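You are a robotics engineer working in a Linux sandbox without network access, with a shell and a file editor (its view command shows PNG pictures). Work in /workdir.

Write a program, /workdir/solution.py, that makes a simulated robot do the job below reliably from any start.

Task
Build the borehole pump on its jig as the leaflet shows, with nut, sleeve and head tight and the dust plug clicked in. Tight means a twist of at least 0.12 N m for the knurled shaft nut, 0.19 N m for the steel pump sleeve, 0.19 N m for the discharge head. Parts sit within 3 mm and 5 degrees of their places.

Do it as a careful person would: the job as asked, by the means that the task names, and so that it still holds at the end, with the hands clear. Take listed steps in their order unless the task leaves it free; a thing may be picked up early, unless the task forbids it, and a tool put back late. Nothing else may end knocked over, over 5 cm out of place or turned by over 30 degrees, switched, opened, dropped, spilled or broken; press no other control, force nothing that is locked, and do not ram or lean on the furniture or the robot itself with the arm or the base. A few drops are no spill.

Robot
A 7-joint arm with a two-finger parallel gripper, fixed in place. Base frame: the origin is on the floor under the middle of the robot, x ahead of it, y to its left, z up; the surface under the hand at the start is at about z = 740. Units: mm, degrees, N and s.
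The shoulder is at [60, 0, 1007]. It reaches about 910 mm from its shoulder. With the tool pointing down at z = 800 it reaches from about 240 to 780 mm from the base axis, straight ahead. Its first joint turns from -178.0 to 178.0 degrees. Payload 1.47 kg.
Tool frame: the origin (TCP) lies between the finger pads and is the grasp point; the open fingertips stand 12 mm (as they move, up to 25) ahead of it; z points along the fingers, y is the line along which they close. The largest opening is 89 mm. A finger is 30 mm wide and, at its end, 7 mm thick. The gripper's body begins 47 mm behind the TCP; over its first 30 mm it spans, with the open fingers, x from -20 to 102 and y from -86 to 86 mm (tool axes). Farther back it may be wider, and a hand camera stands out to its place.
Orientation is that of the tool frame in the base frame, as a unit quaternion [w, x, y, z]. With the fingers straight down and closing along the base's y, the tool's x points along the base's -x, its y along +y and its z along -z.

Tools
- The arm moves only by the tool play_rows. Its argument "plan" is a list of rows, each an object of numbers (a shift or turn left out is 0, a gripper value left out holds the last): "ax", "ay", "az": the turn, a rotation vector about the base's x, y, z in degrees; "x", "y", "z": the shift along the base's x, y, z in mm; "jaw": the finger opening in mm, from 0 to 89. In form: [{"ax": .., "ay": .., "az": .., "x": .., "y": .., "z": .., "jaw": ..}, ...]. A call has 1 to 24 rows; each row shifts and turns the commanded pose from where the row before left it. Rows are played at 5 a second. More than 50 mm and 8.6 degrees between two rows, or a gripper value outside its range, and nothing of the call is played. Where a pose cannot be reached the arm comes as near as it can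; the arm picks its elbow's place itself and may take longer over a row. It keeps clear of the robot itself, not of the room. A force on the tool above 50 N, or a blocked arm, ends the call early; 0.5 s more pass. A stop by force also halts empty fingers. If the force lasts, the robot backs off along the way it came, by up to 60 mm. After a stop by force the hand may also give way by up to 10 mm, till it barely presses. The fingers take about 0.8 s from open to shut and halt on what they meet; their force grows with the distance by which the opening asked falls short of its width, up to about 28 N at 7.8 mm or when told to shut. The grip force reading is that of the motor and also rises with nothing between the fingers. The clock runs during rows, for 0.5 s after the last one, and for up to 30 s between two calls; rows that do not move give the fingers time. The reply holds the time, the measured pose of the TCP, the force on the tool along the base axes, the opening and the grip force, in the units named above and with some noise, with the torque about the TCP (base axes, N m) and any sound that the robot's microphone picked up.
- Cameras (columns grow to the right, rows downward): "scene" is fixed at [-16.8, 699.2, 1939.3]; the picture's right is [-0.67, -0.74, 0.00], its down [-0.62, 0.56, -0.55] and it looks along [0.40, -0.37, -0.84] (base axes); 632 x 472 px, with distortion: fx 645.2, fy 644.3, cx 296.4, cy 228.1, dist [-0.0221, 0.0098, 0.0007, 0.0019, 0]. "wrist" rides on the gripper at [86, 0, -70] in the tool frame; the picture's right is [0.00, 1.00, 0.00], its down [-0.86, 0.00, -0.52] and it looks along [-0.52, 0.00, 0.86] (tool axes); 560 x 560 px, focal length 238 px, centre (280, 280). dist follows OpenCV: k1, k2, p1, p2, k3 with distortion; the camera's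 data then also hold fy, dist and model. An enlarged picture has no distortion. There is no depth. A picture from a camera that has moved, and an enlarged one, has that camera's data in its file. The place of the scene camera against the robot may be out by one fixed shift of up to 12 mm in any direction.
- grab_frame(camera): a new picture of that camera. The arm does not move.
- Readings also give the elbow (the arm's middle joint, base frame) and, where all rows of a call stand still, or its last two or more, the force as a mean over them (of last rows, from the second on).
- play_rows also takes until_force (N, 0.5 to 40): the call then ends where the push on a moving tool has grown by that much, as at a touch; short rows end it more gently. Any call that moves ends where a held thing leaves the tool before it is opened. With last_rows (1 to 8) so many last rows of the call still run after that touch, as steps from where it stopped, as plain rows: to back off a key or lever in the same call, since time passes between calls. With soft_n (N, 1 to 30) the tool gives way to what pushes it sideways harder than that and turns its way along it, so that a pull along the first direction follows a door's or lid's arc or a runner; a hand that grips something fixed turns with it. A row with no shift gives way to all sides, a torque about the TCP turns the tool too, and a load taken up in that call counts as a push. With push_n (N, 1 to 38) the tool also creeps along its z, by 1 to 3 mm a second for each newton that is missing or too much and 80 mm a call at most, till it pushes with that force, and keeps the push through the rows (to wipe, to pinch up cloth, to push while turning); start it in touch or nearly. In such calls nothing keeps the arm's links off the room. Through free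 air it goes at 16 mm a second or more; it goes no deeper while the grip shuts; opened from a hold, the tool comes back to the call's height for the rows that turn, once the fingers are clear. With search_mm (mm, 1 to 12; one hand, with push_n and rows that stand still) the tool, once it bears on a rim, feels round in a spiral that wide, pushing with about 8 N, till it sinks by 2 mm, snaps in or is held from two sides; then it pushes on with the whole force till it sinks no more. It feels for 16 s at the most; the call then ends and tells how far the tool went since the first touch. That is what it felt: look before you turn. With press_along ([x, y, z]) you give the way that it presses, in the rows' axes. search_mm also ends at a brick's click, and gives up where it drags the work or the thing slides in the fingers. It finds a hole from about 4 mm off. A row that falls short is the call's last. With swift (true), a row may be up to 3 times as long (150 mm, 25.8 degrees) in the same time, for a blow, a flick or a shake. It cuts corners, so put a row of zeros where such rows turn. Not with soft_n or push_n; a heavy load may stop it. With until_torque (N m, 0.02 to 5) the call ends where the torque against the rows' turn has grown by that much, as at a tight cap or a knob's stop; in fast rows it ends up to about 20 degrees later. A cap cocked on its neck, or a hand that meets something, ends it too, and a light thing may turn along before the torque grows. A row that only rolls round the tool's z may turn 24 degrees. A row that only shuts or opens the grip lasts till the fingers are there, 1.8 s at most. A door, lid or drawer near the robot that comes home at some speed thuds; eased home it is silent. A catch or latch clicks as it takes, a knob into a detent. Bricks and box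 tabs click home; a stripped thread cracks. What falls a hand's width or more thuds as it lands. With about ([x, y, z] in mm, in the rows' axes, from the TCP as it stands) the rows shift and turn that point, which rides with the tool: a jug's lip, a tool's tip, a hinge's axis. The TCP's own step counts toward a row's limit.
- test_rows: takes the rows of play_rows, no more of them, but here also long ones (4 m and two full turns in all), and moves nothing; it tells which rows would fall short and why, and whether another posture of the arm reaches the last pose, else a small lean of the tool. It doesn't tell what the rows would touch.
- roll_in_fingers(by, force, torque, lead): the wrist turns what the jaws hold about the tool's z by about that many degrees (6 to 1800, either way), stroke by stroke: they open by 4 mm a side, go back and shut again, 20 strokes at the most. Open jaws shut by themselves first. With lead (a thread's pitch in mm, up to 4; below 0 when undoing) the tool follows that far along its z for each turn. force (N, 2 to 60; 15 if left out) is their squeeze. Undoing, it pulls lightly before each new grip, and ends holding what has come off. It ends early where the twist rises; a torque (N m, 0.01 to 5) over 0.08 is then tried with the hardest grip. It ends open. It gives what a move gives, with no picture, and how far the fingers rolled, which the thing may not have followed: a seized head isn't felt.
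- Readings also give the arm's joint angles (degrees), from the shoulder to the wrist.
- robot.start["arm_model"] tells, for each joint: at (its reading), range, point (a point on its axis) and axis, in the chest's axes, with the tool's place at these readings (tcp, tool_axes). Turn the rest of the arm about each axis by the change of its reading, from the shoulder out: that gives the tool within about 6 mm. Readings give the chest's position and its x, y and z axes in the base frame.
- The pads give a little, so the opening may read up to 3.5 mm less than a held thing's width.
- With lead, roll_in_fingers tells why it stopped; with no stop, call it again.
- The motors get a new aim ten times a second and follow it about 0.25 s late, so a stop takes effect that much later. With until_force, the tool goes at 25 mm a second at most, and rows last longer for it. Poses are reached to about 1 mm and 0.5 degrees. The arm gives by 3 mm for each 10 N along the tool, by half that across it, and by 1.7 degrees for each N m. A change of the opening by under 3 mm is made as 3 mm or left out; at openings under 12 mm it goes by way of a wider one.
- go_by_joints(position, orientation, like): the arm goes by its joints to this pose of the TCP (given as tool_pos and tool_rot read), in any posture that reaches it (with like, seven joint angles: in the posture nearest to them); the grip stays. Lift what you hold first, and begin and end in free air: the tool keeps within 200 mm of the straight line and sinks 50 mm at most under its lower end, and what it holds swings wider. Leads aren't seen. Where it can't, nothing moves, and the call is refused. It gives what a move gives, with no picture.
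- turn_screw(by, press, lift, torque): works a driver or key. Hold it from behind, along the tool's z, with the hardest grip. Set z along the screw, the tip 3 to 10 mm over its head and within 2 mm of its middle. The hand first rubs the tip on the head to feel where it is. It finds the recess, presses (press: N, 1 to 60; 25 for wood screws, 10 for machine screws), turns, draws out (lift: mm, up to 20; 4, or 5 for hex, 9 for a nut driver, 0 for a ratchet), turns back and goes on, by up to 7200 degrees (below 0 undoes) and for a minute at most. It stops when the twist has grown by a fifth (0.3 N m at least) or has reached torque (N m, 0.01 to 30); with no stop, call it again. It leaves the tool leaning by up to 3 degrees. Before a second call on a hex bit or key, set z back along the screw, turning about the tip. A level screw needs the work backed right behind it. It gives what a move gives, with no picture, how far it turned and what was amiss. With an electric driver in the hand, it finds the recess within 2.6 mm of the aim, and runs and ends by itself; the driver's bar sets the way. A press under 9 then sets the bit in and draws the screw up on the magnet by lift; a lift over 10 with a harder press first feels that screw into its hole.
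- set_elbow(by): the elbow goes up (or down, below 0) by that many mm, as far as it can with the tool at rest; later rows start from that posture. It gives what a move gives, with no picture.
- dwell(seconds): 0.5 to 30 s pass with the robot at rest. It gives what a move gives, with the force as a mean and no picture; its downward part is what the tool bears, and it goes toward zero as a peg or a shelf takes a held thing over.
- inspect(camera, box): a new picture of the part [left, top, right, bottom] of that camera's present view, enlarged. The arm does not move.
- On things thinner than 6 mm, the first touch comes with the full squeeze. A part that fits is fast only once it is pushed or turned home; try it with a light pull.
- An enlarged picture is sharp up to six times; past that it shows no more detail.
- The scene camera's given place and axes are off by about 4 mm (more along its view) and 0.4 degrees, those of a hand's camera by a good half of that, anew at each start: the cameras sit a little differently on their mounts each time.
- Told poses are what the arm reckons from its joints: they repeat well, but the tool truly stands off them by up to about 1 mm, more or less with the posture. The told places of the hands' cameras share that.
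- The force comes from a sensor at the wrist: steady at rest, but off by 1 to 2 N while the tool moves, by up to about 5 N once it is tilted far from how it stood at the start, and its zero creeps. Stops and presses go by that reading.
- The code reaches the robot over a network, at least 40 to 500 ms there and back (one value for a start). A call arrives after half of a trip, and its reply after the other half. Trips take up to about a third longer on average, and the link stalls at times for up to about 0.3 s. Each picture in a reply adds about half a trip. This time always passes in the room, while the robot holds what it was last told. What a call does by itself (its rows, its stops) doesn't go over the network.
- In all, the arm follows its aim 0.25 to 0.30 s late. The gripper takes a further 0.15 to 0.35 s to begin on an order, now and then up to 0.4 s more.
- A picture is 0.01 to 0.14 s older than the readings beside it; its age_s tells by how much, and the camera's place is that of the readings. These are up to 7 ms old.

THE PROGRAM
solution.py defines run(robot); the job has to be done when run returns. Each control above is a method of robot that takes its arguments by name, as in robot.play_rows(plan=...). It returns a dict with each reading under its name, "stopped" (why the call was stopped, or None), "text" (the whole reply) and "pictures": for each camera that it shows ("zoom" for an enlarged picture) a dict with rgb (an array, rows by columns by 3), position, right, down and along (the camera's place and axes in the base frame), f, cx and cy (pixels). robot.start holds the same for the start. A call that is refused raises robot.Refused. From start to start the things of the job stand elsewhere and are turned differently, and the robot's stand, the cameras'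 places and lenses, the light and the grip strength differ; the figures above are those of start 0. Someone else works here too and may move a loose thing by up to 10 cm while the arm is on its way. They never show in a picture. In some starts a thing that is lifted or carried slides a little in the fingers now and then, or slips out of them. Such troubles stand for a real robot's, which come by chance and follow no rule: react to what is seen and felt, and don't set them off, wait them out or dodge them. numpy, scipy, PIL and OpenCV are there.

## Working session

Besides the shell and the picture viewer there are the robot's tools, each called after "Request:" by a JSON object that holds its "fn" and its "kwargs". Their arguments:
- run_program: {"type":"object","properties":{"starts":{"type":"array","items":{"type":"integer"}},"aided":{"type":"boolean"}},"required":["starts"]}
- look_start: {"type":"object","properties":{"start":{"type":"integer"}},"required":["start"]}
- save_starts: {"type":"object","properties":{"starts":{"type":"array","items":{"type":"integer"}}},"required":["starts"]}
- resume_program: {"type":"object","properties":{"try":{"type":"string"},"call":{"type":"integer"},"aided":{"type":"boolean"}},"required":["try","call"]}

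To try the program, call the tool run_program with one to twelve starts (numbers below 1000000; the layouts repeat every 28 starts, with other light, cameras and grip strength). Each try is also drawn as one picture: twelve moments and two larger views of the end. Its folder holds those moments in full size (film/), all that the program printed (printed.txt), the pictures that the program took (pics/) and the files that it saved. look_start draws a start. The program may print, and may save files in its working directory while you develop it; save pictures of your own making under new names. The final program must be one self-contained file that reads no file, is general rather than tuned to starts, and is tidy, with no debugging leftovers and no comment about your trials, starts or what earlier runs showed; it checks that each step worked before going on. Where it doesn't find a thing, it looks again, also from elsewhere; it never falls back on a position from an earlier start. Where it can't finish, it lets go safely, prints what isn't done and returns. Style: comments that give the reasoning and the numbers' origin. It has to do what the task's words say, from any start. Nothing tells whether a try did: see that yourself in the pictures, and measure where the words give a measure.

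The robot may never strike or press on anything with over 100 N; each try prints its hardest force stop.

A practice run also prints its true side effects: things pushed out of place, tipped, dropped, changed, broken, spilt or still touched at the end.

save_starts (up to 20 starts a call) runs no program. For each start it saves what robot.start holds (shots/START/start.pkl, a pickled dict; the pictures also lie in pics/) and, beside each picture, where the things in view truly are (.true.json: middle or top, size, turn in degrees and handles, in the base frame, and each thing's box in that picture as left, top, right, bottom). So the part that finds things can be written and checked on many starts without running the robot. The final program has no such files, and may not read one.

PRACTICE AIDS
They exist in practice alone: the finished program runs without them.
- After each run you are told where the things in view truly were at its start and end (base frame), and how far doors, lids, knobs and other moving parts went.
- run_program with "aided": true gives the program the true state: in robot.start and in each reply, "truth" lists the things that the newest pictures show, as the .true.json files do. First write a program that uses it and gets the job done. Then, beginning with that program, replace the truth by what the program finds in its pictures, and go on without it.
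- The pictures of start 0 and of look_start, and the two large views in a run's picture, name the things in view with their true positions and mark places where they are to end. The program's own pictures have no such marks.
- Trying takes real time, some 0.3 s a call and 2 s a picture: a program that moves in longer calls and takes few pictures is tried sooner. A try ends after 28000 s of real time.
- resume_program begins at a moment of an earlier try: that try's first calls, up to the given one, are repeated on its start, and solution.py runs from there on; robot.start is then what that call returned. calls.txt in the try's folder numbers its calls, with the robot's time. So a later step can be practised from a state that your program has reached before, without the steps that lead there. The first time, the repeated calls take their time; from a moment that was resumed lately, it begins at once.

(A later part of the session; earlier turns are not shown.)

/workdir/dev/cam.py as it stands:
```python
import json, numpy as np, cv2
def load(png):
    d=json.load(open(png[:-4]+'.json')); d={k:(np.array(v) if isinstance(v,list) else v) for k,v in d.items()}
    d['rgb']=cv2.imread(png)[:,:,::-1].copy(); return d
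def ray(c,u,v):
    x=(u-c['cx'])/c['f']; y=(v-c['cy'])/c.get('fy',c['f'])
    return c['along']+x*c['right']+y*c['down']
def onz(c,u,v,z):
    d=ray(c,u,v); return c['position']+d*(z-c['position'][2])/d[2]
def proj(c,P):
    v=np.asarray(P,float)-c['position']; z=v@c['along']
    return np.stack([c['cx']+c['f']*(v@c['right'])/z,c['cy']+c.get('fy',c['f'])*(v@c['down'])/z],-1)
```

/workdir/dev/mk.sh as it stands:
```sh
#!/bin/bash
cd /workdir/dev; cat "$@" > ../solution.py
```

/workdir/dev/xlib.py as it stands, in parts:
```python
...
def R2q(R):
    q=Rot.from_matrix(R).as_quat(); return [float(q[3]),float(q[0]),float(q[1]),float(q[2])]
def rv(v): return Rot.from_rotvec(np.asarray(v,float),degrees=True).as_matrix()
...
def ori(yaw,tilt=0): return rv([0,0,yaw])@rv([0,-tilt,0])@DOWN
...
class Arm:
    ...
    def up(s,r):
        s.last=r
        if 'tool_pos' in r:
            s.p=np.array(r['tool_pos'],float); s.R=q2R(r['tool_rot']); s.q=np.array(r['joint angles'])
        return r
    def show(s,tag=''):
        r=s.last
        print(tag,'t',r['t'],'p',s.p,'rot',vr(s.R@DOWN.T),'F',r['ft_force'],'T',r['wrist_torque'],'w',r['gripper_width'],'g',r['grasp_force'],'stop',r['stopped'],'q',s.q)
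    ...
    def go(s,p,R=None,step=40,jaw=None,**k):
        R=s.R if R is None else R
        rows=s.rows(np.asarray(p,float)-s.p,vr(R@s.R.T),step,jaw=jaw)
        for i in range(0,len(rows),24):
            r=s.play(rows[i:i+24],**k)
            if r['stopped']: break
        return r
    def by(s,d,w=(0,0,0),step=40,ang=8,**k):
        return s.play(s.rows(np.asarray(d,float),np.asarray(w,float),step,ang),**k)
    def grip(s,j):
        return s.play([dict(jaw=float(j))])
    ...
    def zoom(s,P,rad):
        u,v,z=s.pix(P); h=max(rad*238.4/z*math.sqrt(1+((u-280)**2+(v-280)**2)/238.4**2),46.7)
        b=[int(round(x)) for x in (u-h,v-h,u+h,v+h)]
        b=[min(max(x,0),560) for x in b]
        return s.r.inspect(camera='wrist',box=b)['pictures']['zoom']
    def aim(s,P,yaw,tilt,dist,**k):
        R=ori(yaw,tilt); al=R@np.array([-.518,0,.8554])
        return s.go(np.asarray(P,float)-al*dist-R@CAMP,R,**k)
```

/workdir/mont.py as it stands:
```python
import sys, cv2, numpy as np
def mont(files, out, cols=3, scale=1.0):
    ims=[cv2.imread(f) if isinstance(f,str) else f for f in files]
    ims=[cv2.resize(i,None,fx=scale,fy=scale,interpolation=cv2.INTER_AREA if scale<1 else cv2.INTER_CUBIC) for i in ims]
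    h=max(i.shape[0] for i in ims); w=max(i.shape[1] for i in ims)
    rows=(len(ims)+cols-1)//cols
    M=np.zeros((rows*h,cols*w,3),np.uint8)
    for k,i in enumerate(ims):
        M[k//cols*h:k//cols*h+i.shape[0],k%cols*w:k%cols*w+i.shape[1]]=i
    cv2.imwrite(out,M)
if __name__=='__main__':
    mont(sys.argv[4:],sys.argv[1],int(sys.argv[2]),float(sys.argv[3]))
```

View /tmp/a.png

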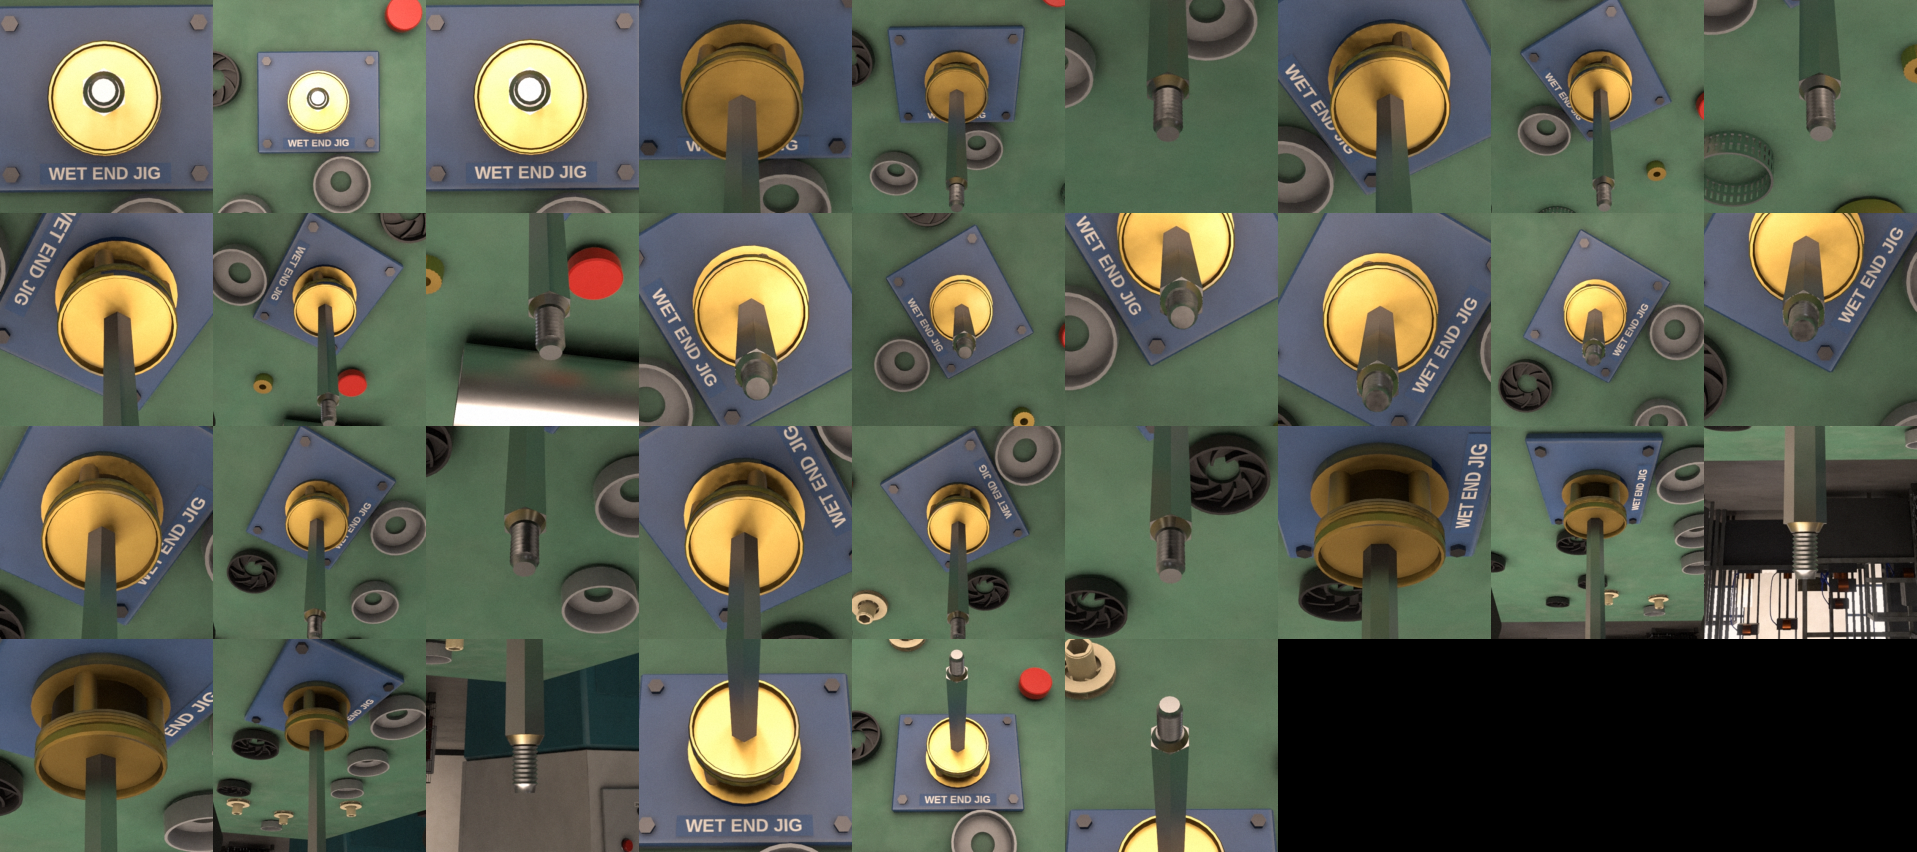

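```bash
cd /workdir/dev; cat >> cam.py <<'E'
def merid(c,ax,r0,r1,z0,z1,s=10,grid=5,gamma=0.8):
    h=np.array([*(np.asarray(ax[:2])-c['position'][:2]),0.]); h/=np.linalg.norm(h); e=np.cross(h,[0,0,1])
    X,Z=np.meshgrid(np.arange(r0,r1,1/s),np.arange(z1,z0,-1/s))
    P=np.array([ax[0],ax[1],0])+X[...,None]*e+Z[...,None]*np.array([0,0,1.])
    uv=proj(c,P).astype(np.float32)
    im=cv2.remap(c['rgb'][:,:,::-1].copy(),uv[...,0],uv[...,1],cv2.INTER_CUBIC)
    im=(255*(im/255.)**gamma).astype(np.uint8); o=im.copy()
    for x in range(r0,r1,grid):
        cv2.line(im,(int((x-r0)*s),0),(int((x-r0)*s),3000),(0,255,255),1); cv2.putText(o,str(x),(int((x-r0)*s)+2,12),0,0.4,(0,0,255),1)
    for z in range(z0,z1,grid):
        cv2.line(im,(0,int((z1-z)*s)),(3000,int((z1-z)*s)),(0,255,255),1); cv2.putText(o,str(z),(2,int((z1-z)*s)-2),0,0.4,(0,0,255),1)
    return cv2.addWeighted(im,0.3,o,0.7,0)
E
python3 - <<'E'
from cam import *
import sys; sys.path.insert(0,'..')
from mont import mont
P='/workdir/runs/006_start2/pics/'
c=load(P+'008_zoom.png'); print(onz(c,274,257,781),c['position'])
a=merid(load(P+'083_zoom.png'),(591,-51),-40,40,730,810)
b=merid(load(P+'085_zoom.png'),(591,-51),-20,20,860,920,s=13)
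mont([a,b],'/tmp/a.png',2)
E
```

```text
[596.22903987 -50.32122914 781.        ] [ 592.   -51.8 1040.1]
```

View /tmp/a.png

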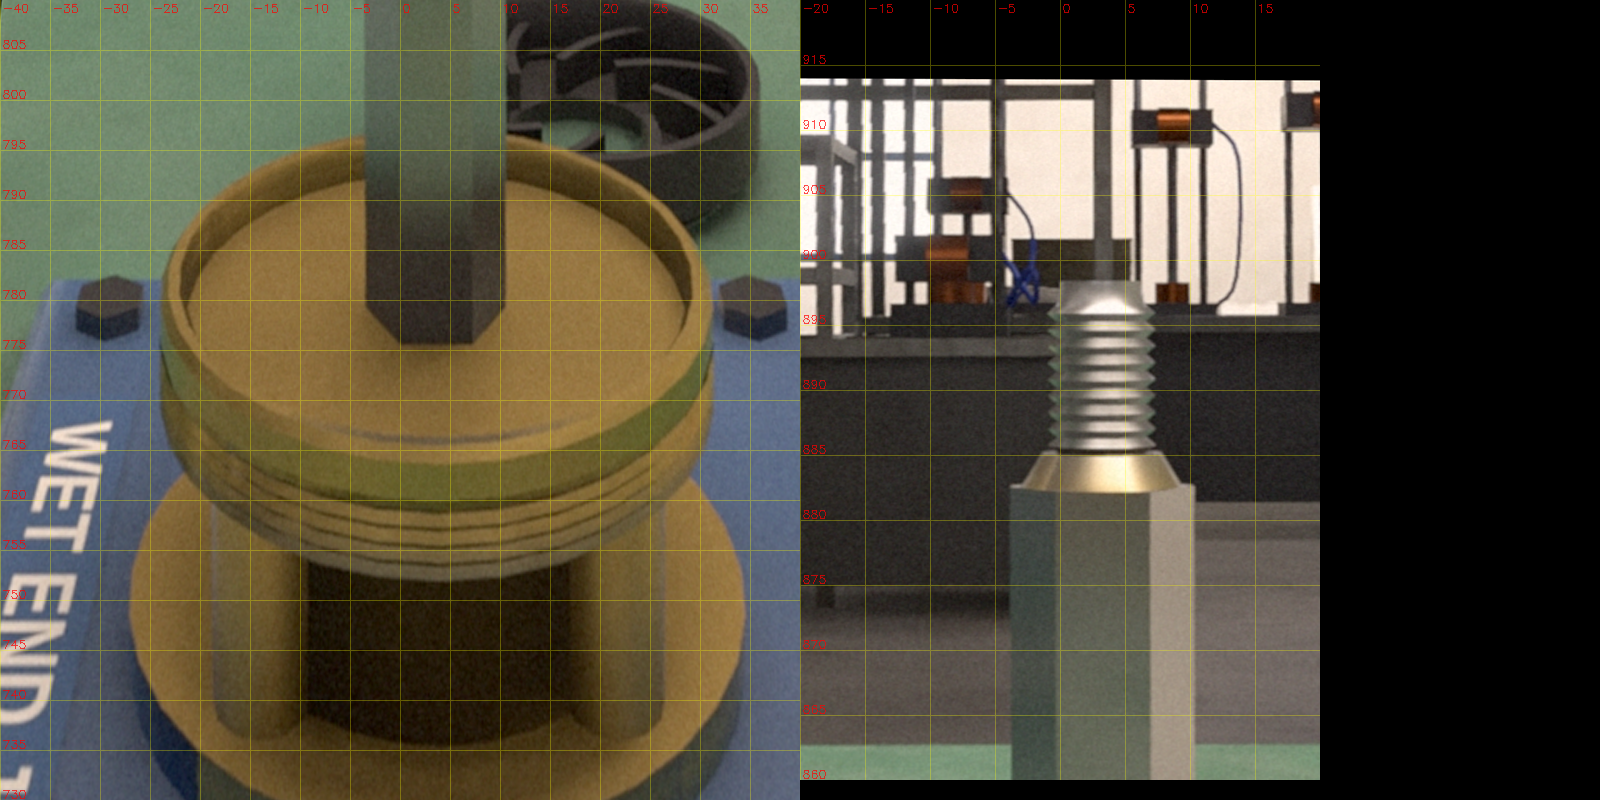

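```bash
cd /workdir/dev; cat > meas.py <<'E'
from cam import *
from xlib import rv,vr
from scipy.optimize import least_squares
import glob,sys
np.set_printoptions(precision=2, suppress=True, linewidth=170)
def corr(c,k):
    M=np.array([c['right'],c['down'],c['along']]); u,_,vt=np.linalg.svd(M); M=u@vt
    d=dict(c); d['position']=c['position']+k[:3]@M
    M=rv(k[3:6]).T@M; d['right'],d['down'],d['along']=M
    d['cx']=c['cx']-.5; d['cy']=c['cy']-.5
    return d
def prep(c):
    c['im']=cv2.GaussianBlur(np.sqrt(c['rgb'].astype(np.float32)/255),(0,0),1.0); return c
def circ(ax,r,z,a): return np.stack([ax[0]+r*np.cos(a),ax[1]+r*np.sin(a),z+0*a],-1)
def resp(c,uv,n,K):
    d=np.arange(-K-.5,K+.6,.5)
    g=(uv[:,None]+n[:,None]*d[:,None]).astype(np.float32)
    p=cv2.remap(c['im'],g[...,0],g[...,1],cv2.INTER_LINEAR,borderMode=cv2.BORDER_REPLICATE)
    return d[1:-1],np.linalg.norm(p[:,2:]-p[:,:-2],axis=2)
def normals(c,ax,r,z,a):
    uv=proj(c,circ(ax,r,z,a)); t=proj(c,circ(ax,r,z,a+1e-3))-uv; t/=np.linalg.norm(t,axis=1)[:,None]
    return uv,np.stack([t[:,1],-t[:,0]],1)
def heat(cs,ax,rs,zs,arc=(-90,90)):
    H=np.zeros((len(zs),len(rs)))
    for c in cs:
        gx=cv2.Sobel(c['im'],-1,1,0)/8; gy=cv2.Sobel(c['im'],-1,0,1)/8
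        a0=np.arctan2(c['position'][1]-ax[1],c['position'][0]-ax[0]); a=a0+np.radians(np.linspace(*arc,61))
        for i,z in enumerate(zs):
            R,A=np.meshgrid(rs,a,indexing='ij')
            uv=proj(c,circ(ax,R,z,A)); t=proj(c,circ(ax,R,z,A+1e-3))-uv; t/=np.linalg.norm(t,axis=2)[...,None]+1e-12
            uv=uv.astype(np.float32)
            X=cv2.remap(gx,uv[...,0],uv[...,1],cv2.INTER_LINEAR); Y=cv2.remap(gy,uv[...,0],uv[...,1],cv2.INTER_LINEAR)
            g=np.linalg.norm(X*t[...,1:]-Y*t[...,:1],axis=2)
            H[i]+=np.tanh(g/0.02).mean(1)
    return H/len(cs)
def peaks(H,rs,zs,n=12,thr=.3):
    from scipy.ndimage import maximum_filter
    m=(maximum_filter(H,7)==H)&(H>thr); I=np.argwhere(m); I=I[np.argsort(-H[m])][:n]
    return [(round(float(rs[j]),1),round(float(zs[i]),1),round(float(H[i,j]),2)) for i,j in I]
E
cat > cal1.py <<'E'
from meas import *
fs=sorted(glob.glob('/workdir/runs/006_start2/pics/*zoom.png'))
cs=[prep(load(f)) for f in fs[0::3]]
# per-view search of rim circle position first
a=np.radians(np.arange(0,360,4.))
x=np.r_[np.zeros(6),594.5,-51,782,27.2,25.3]
off=[]
for c in cs:
    c0=corr(c,np.zeros(6)); best=[]
    S=0
    g=np.arange(-6,6,.2); X,Y=np.meshgrid(g,g)
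    for r in (27.2,25.3):
        uv,n=normals(c0,x[6:8],r,782,a); d,s=resp(c,uv,n,70); s=np.tanh(s/.03)
        jx=((proj(c0,circ(x[6:8]+[1,0],r,782,a))-uv)*n).sum(1); jy=((proj(c0,circ(x[6:8]+[0,1],r,782,a))-uv)*n).sum(1)
        D=X[...,None]*jx+Y[...,None]*jy; I=np.clip(np.round((D-d[0])*2).astype(int),0,len(d)-1)
        S=S+s[np.arange(len(a)),I].mean(-1)
    i=np.unravel_index(S.argmax(),S.shape); off.append((X[i],Y[i])); print(np.array(off[-1]),S.max())
def pts(x,k): 
    return [circ(x[6:8],r,x[8],a) for r in x[9:11]]
obs=[]
for c,o in zip(cs,off):
    c0=corr(c,np.zeros(6)); obs.append([normals(c0,x[6:8]+o,r,782,a)+(np.ones(len(a)),) for r in x[9:11]])
for it in range(8):
    def res(x):
        out=[]
        for c,o in zip(cs,obs):
            cc=corr(c,x[:6])
            for P,(uv,n,w) in zip(pts(x,0),o): out.append(((proj(cc,P)-uv)*n).sum(1)*w)
        return np.concatenate(out+[x[:3]/3,x[3:6]/.3])
    s=least_squares(res,x,loss='cauchy',f_scale=1); x=s.x; print(x,np.median(abs(s.fun)))
    obs=[]
    for c in cs:
        cc=corr(c,x[:6]); o=[]
        for r in x[9:11]:
            uv,n=normals(cc,x[6:8],r,x[8],a); d,s=resp(c,uv,n,5); s=s*np.exp(-d**2/50)
            i=s.argmax(1); o.append((uv+n*d[i][:,None],n,np.tanh(s.max(1)/.03)))
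        obs.append(o)
np.save('k2.npy',x)
for c,o in zip(cs,obs):
    cc=corr(c,x[:6])
    def res(y): return np.concatenate([((proj(cc,circ(y,r,x[8],a))-uv)*n).sum(1)*w for r,(uv,n,w) in zip(x[9:11],o)])
    print(least_squares(res,x[6:8],loss='cauchy').x-x[6:8])
E
python3 cal1.py
```

```text
[1.2 0.6] 1.9681077
[0.8 0.4] 1.5638745
[1.8 2.4] 1.6207774
[0.4 3.2] 1.6539063
[1.6 2. ] 1.7365519
[0.2 0.4] 1.7898921
[-0.4  0.6] 1.7001781
[-0.6  1.6] 1.7490207
[0.  0.8] 1.2394763
[0.4 0.2] 1.2004554
[2.6 0.4] 1.8023529
[  0.93   1.29  12.54   0.08  -0.43   0.48 594.74 -49.45 782.94  25.78  23.98] 1.0086548562742919
[  0.62   1.08  21.45  -0.02  -0.37   0.56 594.62 -49.6  783.82  24.42  23.1 ] 0.7901504717674452
[  1.07   1.49  16.81   0.03  -0.5    0.83 594.65 -49.58 784.05  24.85  23.62] 0.6592968040307481
[  1.29   1.01  13.19  -0.09  -0.55   0.99 594.69 -49.54 783.98  25.24  24.03] 0.6617605150684119
[  1.32   0.59  12.11  -0.19  -0.56   1.02 594.7  -49.53 783.94  25.36  24.14] 0.5839400426458873
[  1.29   0.25  10.98  -0.28  -0.55   1.05 594.7  -49.51 783.91  25.48  24.26] 0.570445800974299
[  1.33   0.17   9.88  -0.29  -0.56   1.09 594.72 -49.5  783.86  25.6   24.38] 0.5366299094909563
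[  1.39   0.05   9.28  -0.32  -0.57   1.09 594.73 -49.49 783.83  25.67  24.44] 0.5344651139420122
[-0.   -0.06]
[-0.05 -0.17]
[0.11 0.12]
[-0.03  0.1 ]
[-0.13  0.12]
[ 0.2 -0. ]
[-0.13 -0.01]
[0.1  0.02]
[0.24 0.71]
[-0.01  0.13]
[-0.13 -0.11]
```

```bash
cd /workdir/dev; cat > cal2.py <<'E'
from meas import *
fs=sorted(glob.glob('/workdir/runs/006_start2/pics/*zoom.png'))
fs=fs[0::3]+fs[1::3]+['/workdir/runs/004_start2/pics/%03d_zoom.png'%i for i in (7,4)]
cs=[load(f) for f in fs]
S=6.; X,Y=np.meshgrid(np.arange(535,585,1/S),np.arange(-100,0,1/S))
def rect(c,z):
    uv=proj(c,np.stack([X,Y,X*0+z],-1)).astype(np.float32)
    g=cv2.remap(c['rgb'][:,:,1].astype(np.float32),uv[...,0],uv[...,1],cv2.INTER_CUBIC)
    return cv2.GaussianBlur(g,(0,0),1.5)
x=np.r_[np.zeros(6),746.]
for it in range(4):
    R=[rect(corr(c,x[:6]),x[6]) for c in cs]
    ref=R[0]
    m=ref>(np.median(ref)+60); m[:,int(27*S):]=0; m[:int(15*S)]=0; m[-int(15*S):]=0
    ys,xs=np.nonzero(m); xc=int(np.median(xs)); yc=np.linspace(ys.min()+30,ys.max()-30,5).astype(int)
    obs=[]
    for i,r in enumerate(R):
        for j,y in enumerate(yc):
            T=ref[y-36:y+36,xc-30:xc+30]; K=36 if it==0 else 10
            W=r[y-36-K:y+36+K,xc-30-K:xc+30+K]
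            M=cv2.matchTemplate(W,T,cv2.TM_CCOEFF_NORMED); _,v,_,(u,w)=cv2.minMaxLoc(M)
            if v<.9 or min(u,w)<1 or max(u,w)>=2*K: continue
            du=(M[w,u-1]-M[w,u+1])/2/(M[w,u-1]-2*M[w,u]+M[w,u+1]); dw=(M[w-1,u]-M[w+1,u])/2/(M[w-1,u]-2*M[w,u]+M[w+1,u])
            P=np.array([X[0,xc]+(u+du-K)/S,Y[y,0]+(w+dw-K)/S,x[6]])
            obs.append((i,j,proj(corr(cs[i],x[:6]),P)))
    p0=np.array([[X[0,xc],Y[y,0]] for y in yc])
    def res(z):
        cc=[corr(c,z[:6]) for c in cs]; P=z[7:].reshape(-1,2)
        return np.concatenate([onz(cc[i],*uv,z[6])[:2]-P[j] for i,j,uv in obs])
    s=least_squares(res,np.r_[x,p0.ravel()],loss='soft_l1',f_scale=.15); x=s.x[:7]
    print(len(obs),x,s.fun.std(),np.sqrt(np.diag(np.linalg.inv(s.jac.T@s.jac)))[:7]*.15)
r=s.fun.reshape(-1,2)
for i in range(len(cs)): 
    k=[n for n,o in enumerate(obs) if o[0]==i]
    if k: print(i,len(k),r[k].mean(0),r[k].std(0))
np.save('k2.npy',x)
E
python3 cal2.py
```

```text
94 [ -1.4   -0.24  -7.09  -0.36   0.03   0.77 746.46] 0.17846724967945593 [0.33 0.24 1.83 0.05 0.06 0.08 0.35]
95 [ -1.35  -0.27  -7.24  -0.36   0.03   0.75 746.42] 0.17686950244126096 [0.33 0.24 1.81 0.05 0.06 0.08 0.35]
95 [ -1.35  -0.27  -7.24  -0.36   0.03   0.75 746.42] 0.17703979962146515 [0.33 0.24 1.81 0.05 0.06 0.08 0.35]
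95 [ -1.35  -0.27  -7.24  -0.36   0.03   0.75 746.42] 0.17703798978686605 [0.33 0.24 1.81 0.05 0.06 0.08 0.35]
0 5 [-0.04 -0.11] [0.01 0.04]
2 3 [0.29 0.11] [0.01 0.01]
3 4 [-0.13  0.2 ] [0.03 0.05]
4 5 [-0.07 -0.01] [0.01 0.04]
5 5 [0.17 0.01] [0.03 0.03]
6 3 [-0.16 -0.05] [0.03 0.01]
7 5 [0.11 0.01] [0.03 0.07]
8 5 [0.19 0.37] [0.16 0.3 ]
9 2 [-0.11 -0.06] [0.07 0.01]
10 5 [-0.02 -0.11] [0.02 0.07]
11 5 [-0.04 -0.17] [0.02 0.03]
13 3 [0.3  0.14] [0.01 0.01]
14 5 [-0.14  0.21] [0.04 0.05]
15 5 [-0.08 -0.01] [0.01 0.03]
16 5 [ 0.15 -0.03] [0.04 0.02]
17 3 [-0.13 -0.06] [0.03 0.02]
18 5 [ 0.07 -0.04] [0.02 0.09]
19 5 [0.17 0.41] [0.16 0.32]
20 2 [ 0.01 -0.2 ] [0.06 0.04]
21 5 [-0.01 -0.09] [0.02 0.06]
22 5 [-0.21 -0.08] [0.01 0.06]
23 5 [0.02 0.15] [0.02 0.21]
```

```bash
cd /workdir/dev; cat >> xlib.py <<'E'
def tip(w): return 12+math.sqrt(55**2-(w/2-8.985)**2)-42.04
def home(a,p=(450,0,1100),yaw=180):
    a.up(a.r.go_by_joints(position=list(p),orientation=R2q(ori(yaw)),like=[0,0,0,90,0,90,180-yaw]))
def exact(a,p,R=None,**k):
    a.go(p,R,**k); a.by([0,0,0]); a.go(p,R); 
def sz(a,P,rad):
    sc=a.r.start['pictures']['scene']
    v=np.asarray(P)-sc['position']; z=v@sc['along']; u=sc['cx']+sc['f']*(v@sc['right'])/z; w=sc['cy']+sc['f']*(v@sc['down'])/z
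    h=max(rad*sc['f']/z,39.4)
    a.r.inspect(camera='scene',box=[max(0,int(u-h*1.33)),max(0,int(w-h)),min(632,int(u+h*1.33)),min(472,int(w+h))])
E
cat > e5.py <<'E'
def run(robot):
    a=Arm(robot); home(a)
    J=np.array([594.7,-49.5,0.])
    for d in (420,200):
        a.aim(J+[0,0,780],180,-31,d); a.by([0,0,0]); a.zoom(J+[0,0,770],60)
    a.go([500,-50,1000],ori(180))
    sc=robot.start['pictures']['scene']
    for name,P,w,zt in (('head',[486,-324],60,748),('plug',[680,-134],32,747),('seat',[599,-410],54,750),('poppet',[712,-398],12,755),('bowl',[450,443],54,748),('diff',[603,213],54,746),('imp',[365,214],18,753),('nut',[592,-188],22,743)):
        yaw=180+math.degrees(math.atan2(P[1],P[0]-60)); t=-25 if name=='poppet' else 0
        a.go([a.p[0],a.p[1],1000]); a.go([P[0]-80,P[1]*.85,1000],ori(yaw,t),jaw=min(89,w+20))
        z=zt+tip(w)+(6 if t else 0); R=ori(yaw,t)
        g=np.array([P[0],P[1],z]) if not t else np.array([P[0],P[1],zt+4])-R@[-9,0,21]
        exact(a,g+[0,0,50],R); a.zoom([P[0],P[1],755],40)
        exact(a,g,R); a.grip(0); a.show(name)
        a.by([0,0,40]); a.show(name); a.zoom(a.p+a.R@[0,0,15],40)
        a.go([a.p[0],a.p[1],1050]); q=a.q.copy(); p0=a.p.copy(); R0=a.R.copy()
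        Q=np.array([380,-280,1200.]); zz=sc['position']-Q; zz[2]=-20; zz/=np.linalg.norm(zz); xx=np.array([0,0,-1.]); yy=np.cross(zz,xx); yy/=np.linalg.norm(yy); xx=np.cross(yy,zz)
        a.up(robot.go_by_joints(position=list(Q),orientation=R2q(np.column_stack([xx,yy,zz])))); a.show('shown'); sz(a,a.p+a.R@[0,0,20],50)
        a.up(robot.go_by_joints(position=list(p0),orientation=R2q(R0),like=list(q)))
        exact(a,g+[0,0,10],R); a.by([0,0,-14],step=3,until_force=3); a.show('down'); print(a.last['text'].split('\n')[-1],g); a.grip(min(89,w+20)); a.by([0,0,60])
E
./mk.sh xlib.py e5.py
```

```text
(no output)
```

Request:
{"fn": "run_program", "kwargs": {"starts": [2]}}

```text
start 2: the program crashed; ended at 95 s after 66 calls; force stops 0; side effects: bh seat is still touched; picture: runs/007_start2/film.png
truly, at the start (base frame, mm): suction screen middle [436.0, -210.0, 749.0], turned -39.0 degrees; stage bowl middle [517.0, -71.0, 749.0], turned 144.0 degrees; stage impeller middle [753.0, 9.0, 752.0], turned 134.0 degrees; stage diffuser middle [603.0, 213.0, 747.0], turned 169.0 degrees; stage bowl middle [477.0, 23.0, 749.0], turned -27.0 degrees; stage impeller middle [572.0, 308.0, 752.0], turned -68.0 degrees; stage diffuser middle [618.0, 53.0, 747.0], turned 101.0 degrees; stage bowl middle [450.0, 443.0, 749.0], turned -63.0 degrees; stage impeller middle [365.0, 214.0, 752.0], turned 125.0 degrees; stage diffuser middle [757.0, 117.0, 747.0], turned -96.0 degrees; stage bowl middle [442.0, 119.0, 749.0], turned 103.0 degrees; stage impeller middle [457.0, 348.0, 752.0], turned 135.0 degrees; stage diffuser middle [685.0, 357.0, 747.0], turned 169.0 degrees; valve seat middle [599.0, -410.0, 755.0], turned 133.0 degrees; valve poppet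 middle [712.0, -398.0, 752.0], turned -169.0 degrees; knurled shaft nut middle [592.0, -188.0, 746.0], turned -10.0 degrees
truly, at the end (base frame, mm): suction screen middle [436.0, -210.0, 749.0], turned -39.0 degrees; stage bowl middle [517.0, -71.0, 749.0], turned 144.0 degrees; stage impeller middle [753.0, 9.0, 752.0], turned 134.0 degrees; stage diffuser middle [603.0, 213.0, 747.0], turned 169.0 degrees; stage bowl middle [477.0, 23.0, 749.0], turned -27.0 degrees; stage impeller middle [572.0, 308.0, 752.0], turned -68.0 degrees; stage diffuser middle [618.0, 53.0, 747.0], turned 101.0 degrees; stage bowl middle [450.0, 443.0, 749.0], turned -63.0 degrees; stage diffuser middle [757.0, 117.0, 747.0], turned -96.0 degrees; stage bowl middle [442.0, 119.0, 749.0], turned 103.0 degrees; stage impeller middle [457.0, 348.0, 752.0], turned 135.0 degrees; valve seat middle [598.0, -410.0, 988.0], turned 133.0 degrees; valve poppet middle [712.0, -398.0, 752.0], turned -169.0 degrees; knurled shaft nut middle [592.0, -188.0, 746.0], turned -10.0 degrees; steel pump sleeve middle [710.0, -227.0, 770.0], turned -160.0 degrees; discharge head middle [487.0, -325.0, 759.0], turned -150.0 degrees
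stopped in row 5: the force on the tool changed by as much as was asked; the commanded pose now lies on the row's line, as far along as the tool got q [-16.4  31.  -22.  112.9  18.2  39.2 -12.6]
stopped in row 5: the force on the tool changed by as much as was asked; the commanded pose now lies on the row's line, as far along as the tool got [ 486.   -324.    768.79]
plug t 56.5 p [ 680.1 -134.4  771. ] rot [ -0.17  -0.17 167.83] F [-0.1, 0.2, 0.2] T [-0.03, -0.01, 0.0] w 33.6 g 27.7 stop None q [ -3.9  45.8 -11.   84.2  10.4  50.9  -6. ]
plug t 58.3 p [ 679.1 -134.4  809.9] rot [ -0.17  -0.34 167.83] F [-0.1, 0.2, 0.1] T [-0.02, -0.02, 0.01] w 33.6 g 27.1 stop None q [ -3.6  42.  -11.5  83.9   9.6  55.   -5.6]
shown t 64.4 p [ 380.  -279.5 1200.1] rot [ -98.05  -40.79 -102.82] F [-0.6, 0.3, -0.3] T [-0.01, 0.07, 0.06] w 33.2 g 27.2 stop None q [ 15.3  10.2 -25.3 100.6 -69.8 120.4 -65.1]
down t 73.8 p [ 680.  -134.2  771.5] rot [  0.     0.17 167.71] F [0.1, 0.2, 0.8] T [-0.03, 0.01, 0.0] w 33.2 g 27.3 stop stopped in row 5: the force on the tool changed by as much as was asked; the commanded pose now lies on the row's line, as far along as the tool got q [ -4.3  45.7 -10.3  84.2   9.4  50.9  -5.2]
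stopped in row 5: the force on the tool changed by as much as was asked; the commanded pose now lies on the row's line, as far along as the tool got [ 680.   -134.    771.51]
seat t 91.4 p [ 599.6 -409.6  771.7] rot [ -0.15   0.   143.06] F [-0.1, 0.1, 0.5] T [-0.02, -0.01, 0.0] w 53.6 g 27.4 stop None q [-27.2  55.9 -16.3  66.9  15.7  59.2  -7.8]
seat t 92.4 p [ 598.1 -408.7  810.6] rot [  0.15   0.   143.02] F [-0.1, 0.1, -0.7] T [-0.01, 0.0, -0.02] w 53.6 g 27.3 stop None q [-27.   52.5 -16.8  66.5  14.9  63.2  -7.3]
Traceback (most recent call last):
  File "solution.py", line 82, in run
    a.up(robot.go_by_joints(position=list(Q),orientation=R2q(np.column_stack([xx,yy,zz])))); a.show('shown'); sz(a,a.p+a.R@[0,0,20],50)
         ~~~~~~~~~~~~~~~~~~^^^^^^^^^^^^^^^^^^^^^^^^^^^^^^^^^^^^^^^^^^^^^^^^^^^^^^^^^^^^^^^
Refused: it found no way there; nothing moved
```

```bash
cd /workdir/dev; head -3 ../runs/007_start2/printed.txt | cut -c1-250; ls ../runs/007_start2/pics | grep png | tr '\n' ' '
python3 - <<'E'
s=open('e5.py').read()
s=s.replace("('head',[486,-324],60,748),('plug',[680,-134],32,747),","").replace("a.go([a.p[0],a.p[1],1050]); q=","a.go([a.p[0]*.8,a.p[1]*.8,1000]); a.go([450,-100,1050],ori(180)); q=").replace("        exact(a,g+[0,0,10],R);","        a.go([P[0]*.85,P[1]*.85,980],R); exact(a,g+[0,0,10],R);").replace("print(a.last['text'].split('\\n')[-1],g);","print(g);").replace("for d in (420,200):","for d in ():")
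open('e5.py','w').write(s)
E
./mk.sh xlib.py e5.py
```

```text
head t 23.8 p [ 485.5 -323.9  768. ] rot [ -0.45   0.   142.8 ] F [0.1, 0.4, 0.7] T [-0.06, 0.03, 0.02] w 59.6 g 27.7 stop None q [-15.8  31.1 -22.6 113.   18.6  39.1 -12.8]
head t 24.9 p [ 486.2 -323.5  808.2] rot [ -0.15  -0.15 142.7 ] F [0.0, 0.1, -3.1] T [0.01, 0.0, 0.0] w 59.6 g 27.8 stop None q [-14.4  26.5 -24.5 112.3  15.6  44.2 -10.7]
shown t 30.3 p [ 379.4 -279.8 1200. ] rot [ -98.24  -40.34 -103.01] F [-0.3, 0.2, -3.6] T [0.01, 0.06, 0.03] w 59.6 g 27.2 stop None q [ 19.5  10.9 -30.3 100.4 -69.  119.7 -65.5]
000_scene.png 000_wrist.png 005_zoom.png 008_zoom.png 017_zoom.png 024_zoom.png 028_zoom.png 045_zoom.png 052_zoom.png 056_zoom.png 073_zoom.png 080_zoom.png 
```

Request:
{"fn": "run_program", "kwargs": {"starts": [2]}}

```text
start 2: the program ran to its end; ended at 221 s after 146 calls; force stops 0; side effects: none; picture: runs/008_start2/film.png
truly, at the start (base frame, mm): suction screen middle [436.0, -210.0, 749.0], turned -39.0 degrees; stage bowl middle [517.0, -71.0, 749.0], turned 144.0 degrees; stage impeller middle [753.0, 9.0, 752.0], turned 134.0 degrees; stage diffuser middle [603.0, 213.0, 747.0], turned 169.0 degrees; stage bowl middle [477.0, 23.0, 749.0], turned -27.0 degrees; stage impeller middle [572.0, 308.0, 752.0], turned -68.0 degrees; stage diffuser middle [618.0, 53.0, 747.0], turned 101.0 degrees; stage bowl middle [450.0, 443.0, 749.0], turned -63.0 degrees; stage impeller middle [365.0, 214.0, 752.0], turned 125.0 degrees; stage diffuser middle [757.0, 117.0, 747.0], turned -96.0 degrees; stage bowl middle [442.0, 119.0, 749.0], turned 103.0 degrees; stage impeller middle [457.0, 348.0, 752.0], turned 135.0 degrees; stage diffuser middle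 [685.0, 357.0, 747.0], turned 169.0 degrees; valve seat middle [599.0, -410.0, 755.0], turned 133.0 degrees; valve poppet middle [712.0, -398.0, 752.0], turned -169.0 degrees; knurled shaft nut middle [592.0, -188.0, 746.0], turned -10.0 degrees
truly, at the end (base frame, mm): suction screen middle [436.0, -210.0, 749.0], turned -39.0 degrees; stage bowl middle [517.0, -71.0, 749.0], turned 144.0 degrees; stage impeller middle [753.0, 9.0, 752.0], turned 134.0 degrees; stage diffuser middle [603.0, 212.0, 747.0], turned 170.0 degrees; stage bowl middle [477.0, 23.0, 749.0], turned -27.0 degrees; stage impeller middle [572.0, 308.0, 752.0], turned -68.0 degrees; stage diffuser middle [618.0, 53.0, 747.0], turned 101.0 degrees; stage impeller middle [366.0, 214.0, 752.0], turned 125.0 degrees; stage diffuser middle [757.0, 117.0, 747.0], turned -96.0 degrees; stage bowl middle [442.0, 119.0, 749.0], turned 103.0 degrees; stage impeller middle [457.0, 348.0, 752.0], turned 135.0 degrees; valve seat middle [598.0, -410.0, 755.0], turned 134.0 degrees; valve poppet middle [712.0, -399.0, 752.0], turned -169.0 degrees; knurled shaft nut middle [592.0, -189.0, 746.0], turned -7.0 degrees; steel pump sleeve middle [710.0, -227.0, 770.0], turned -160.0 degrees; discharge head middle [486.0, -325.0, 759.0], turned -150.0 degrees
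4.0 g 28.2 stop None q [ 15.   36.6   7.3 100.6  -6.3  43.    3.9]
diff t 132.2 p [603.3 212.8 807.8] rot [   0.48    0.16 -158.55] F [0.0, 0.1, -0.2] T [-0.01, 0.01, -0.01] w 54.0 g 27.3 stop None q [ 14.6  32.4   7.8 100.   -5.6  47.7   3.5]
shown t 139.1 p [ 380.  -279.5 1199.9] rot [ -98.    -40.77 -102.92] F [-0.3, 0.2, -0.5] T [-0.02, 0.08, 0.03] w 54.0 g 27.5 stop None q [ 19.4  10.5 -29.9 100.7 -69.2 119.6 -65.3]
down t 150.0 p [602.9 213.  768.2] rot [  -0.      0.48 -158.44] F [0.4, -0.3, 0.9] T [0.05, 0.05, 0.0] w 54.0 g 27.7 stop stopped in row 5: the force on the tool changed by as much as was asked; the commanded pose now lies on the row's line, as far along as the tool got q [ 14.6  36.6   7.7 100.5  -6.2  43.2   3.7]
[603.   213.   767.93]
imp t 165.6 p [365.3 213.2 777.9] rot [   0.15   -0.46 -144.83] F [0.2, 0.1, 0.8] T [-0.01, 0.05, 0.0] w 18.8 g 27.5 stop None q [ 16.9   4.2  17.8 149.2  -3.8  26.8   2.8]
imp t 166.6 p [365.  213.4 818. ] rot [   0.46   -0.3  -144.94] F [0.5, 0.2, 0.1] T [-0.01, 0.08, 0.0] w 18.8 g 27.7 stop None q [ 16.8  -3.2  18.4 148.5   1.3  34.2  -1. ]
shown t 173.8 p [ 380.6 -280.  1200. ] rot [ -97.86  -40.62 -103.09] F [0.0, 0.2, 0.0] T [0.03, 0.04, 0.0] w 18.8 g 27.4 stop None q [ 18.8  10.7 -29.4 100.4 -69.1 119.6 -65.4]
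down t 184.8 p [365.5 214.3 777.7] rot [  -0.15    0.15 -145.2 ] F [0.1, 0.0, 0.9] T [-0.01, 0.04, 0.0] w 18.8 g 28.2 stop stopped in row 5: the force on the tool changed by as much as was asked; the commanded pose now lies on the row's line, as far along as the tool got q [ 17.    4.4  17.6 149.   -2.6  26.9   2.1]
[365.   214.   777.96]
nut t 201.5 p [ 592.1 -187.5  768. ] rot [ -0.49  -0.16 160.3 ] F [0.1, 0.2, 0.6] T [-0.02, 0.02, 0.0] w 21.6 g 27.9 stop None q [-11.6  33.6  -8.6 105.8   7.5  40.8  -4.8]
nut t 202.7 p [ 592.  -187.7  807.8] rot [ -0.49  -0.16 160.3 ] F [0.1, 0.2, 0.0] T [-0.04, 0.02, 0.0] w 21.6 g 27.9 stop None q [-11.2  29.3  -9.3 105.3   6.5  45.7  -4.1]
shown t 208.7 p [ 379.5 -279.8 1199.7] rot [ -98.33  -40.78 -102.79] F [0.1, 0.2, -0.3] T [0.02, 0.04, -0.01] w 21.6 g 27.9 stop None q [ 19.   10.6 -29.6 100.8 -69.3 119.7 -65.2]
down t 218.6 p [ 592.  -188.   769.3] rot [ -0.16  -0.16 160.55] F [0.1, 0.1, 0.8] T [-0.01, 0.02, 0.0] w 21.6 g 28.2 stop stopped in row 5: the force on the tool changed by as much as was asked; the commanded pose now lies on the row's line, as far along as the tool got q [-10.9  33.6  -9.4 105.7   8.   41.2  -5.3]
[ 592.   -188.    767.92]
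```

```bash
cd /workdir; cut -c1-150 runs/008_start2/printed.txt | grep -v shown; python3 - <<'E'
import glob
from mont import mont
a=sorted(glob.glob('runs/007_start2/pics/*zoom.png'))[2:8]+sorted(glob.glob('runs/008_start2/pics/*zoom.png'))
print(len(a))
mont(a[2::3],'/tmp/a.png',3,1); mont(a[1::3],'/tmp/b.png',4,.6)
E
```

```text
seat t 19.5 p [ 599.3 -410.3  772.3] rot [  0.15  -0.15 142.55] F [0.3, 0.1, 0.2] T [0.0, 0.04, 0.0] w 53.6 g 27.6 stop None q [-28.   56.1 -15.3  66.
seat t 20.7 p [ 598.7 -410.   812.2] rot [  0.15  -0.15 142.55] F [0.0, 0.2, -0.7] T [-0.02, 0.02, 0.01] w 53.6 g 27.7 stop None q [-27.8  52.7 -15.8 
down t 39.8 p [ 599.2 -410.3  772.3] rot [  0.45  -0.15 142.55] F [0.1, 0.1, 0.4] T [-0.03, 0.0, 0.0] w 53.6 g 28.1 stop stopped in row 5: the force o
[ 599.   -410.    771.93]
poppet t 56.4 p [ 711.3 -397.5  782.2] rot [-32.73   9.15 145.83] F [0.0, 0.2, 0.5] T [0.0, 0.04, -0.01] w 12.0 g 27.8 stop None q [-22.8  57.2 -12.2 
poppet t 57.5 p [ 711.4 -397.2  822.3] rot [-32.88   9.   145.81] F [-0.1, 0.1, 0.9] T [0.01, 0.03, -0.01] w 12.0 g 27.6 stop None q [-22.2  53.1 -13.
down t 75.8 p [ 712.2 -397.9  781.6] rot [-32.74   8.84 145.84] F [-0.2, 0.2, 1.1] T [0.01, 0.03, -0.01] w 12.0 g 28.0 stop stopped in row 5: the forc
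[ 711.39 -397.63  781.84]
bowl t 94.5 p [449.7 442.3 769.3] rot [   0.14   -0.   -131.43] F [0.0, 0.2, 0.1] T [-0.02, 0.02, 0.0] w 54.0 g 27.8 stop None q [ 33.6  38.8  17.5  9
bowl t 95.5 p [449.7 442.3 809.6] rot [  -0.     -0.   -131.43] F [0.1, 0.0, -0.1] T [-0.01, 0.03, 0.01] w 54.0 g 27.5 stop None q [ 32.8  34.7  18.7 
down t 115.2 p [450.3 443.2 771.9] rot [  -0.      0.43 -131.33] F [0.0, -0.2, 0.4] T [0.03, 0.01, 0.0] w 53.6 g 27.1 stop stopped in row 5: the force
[450.   443.   769.93]
diff t 131.1 p [603.  212.9 768.1] rot [   0.32   -0.   -158.55] F [0.1, 0.0, 2.9] T [-0.02, 0.06, 0.01] w 54.0 g 28.2 stop None q [ 15.   36.6   7.3 
diff t 132.2 p [603.3 212.8 807.8] rot [   0.48    0.16 -158.55] F [0.0, 0.1, -0.2] T [-0.01, 0.01, -0.01] w 54.0 g 27.3 stop None q [ 14.6  32.4   7.
down t 150.0 p [602.9 213.  768.2] rot [  -0.      0.48 -158.44] F [0.4, -0.3, 0.9] T [0.05, 0.05, 0.0] w 54.0 g 27.7 stop stopped in row 5: the force
[603.   213.   767.93]
imp t 165.6 p [365.3 213.2 777.9] rot [   0.15   -0.46 -144.83] F [0.2, 0.1, 0.8] T [-0.01, 0.05, 0.0] w 18.8 g 27.5 stop None q [ 16.9   4.2  17.8 14
imp t 166.6 p [365.  213.4 818. ] rot [   0.46   -0.3  -144.94] F [0.5, 0.2, 0.1] T [-0.01, 0.08, 0.0] w 18.8 g 27.7 stop None q [ 16.8  -3.2  18.4 14
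down t 184.8 p [365.5 214.3 777.7] rot [  -0.15    0.15 -145.2 ] F [0.1, 0.0, 0.9] T [-0.01, 0.04, 0.0] w 18.8 g 28.2 stop stopped in row 5: the force
[365.   214.   777.96]
nut t 201.5 p [ 592.1 -187.5  768. ] rot [ -0.49  -0.16 160.3 ] F [0.1, 0.2, 0.6] T [-0.02, 0.02, 0.0] w 21.6 g 27.9 stop None q [-11.6  33.6  -8.6 10
nut t 202.7 p [ 592.  -187.7  807.8] rot [ -0.49  -0.16 160.3 ] F [0.1, 0.2, 0.0] T [-0.04, 0.02, 0.0] w 21.6 g 27.9 stop None q [-11.2  29.3  -9.3 10
down t 218.6 p [ 592.  -188.   769.3] rot [ -0.16  -0.16 160.55] F [0.1, 0.1, 0.8] T [-0.01, 0.02, 0.0] w 21.6 g 28.2 stop stopped in row 5: the force
[ 592.   -188.    767.92]
24
```

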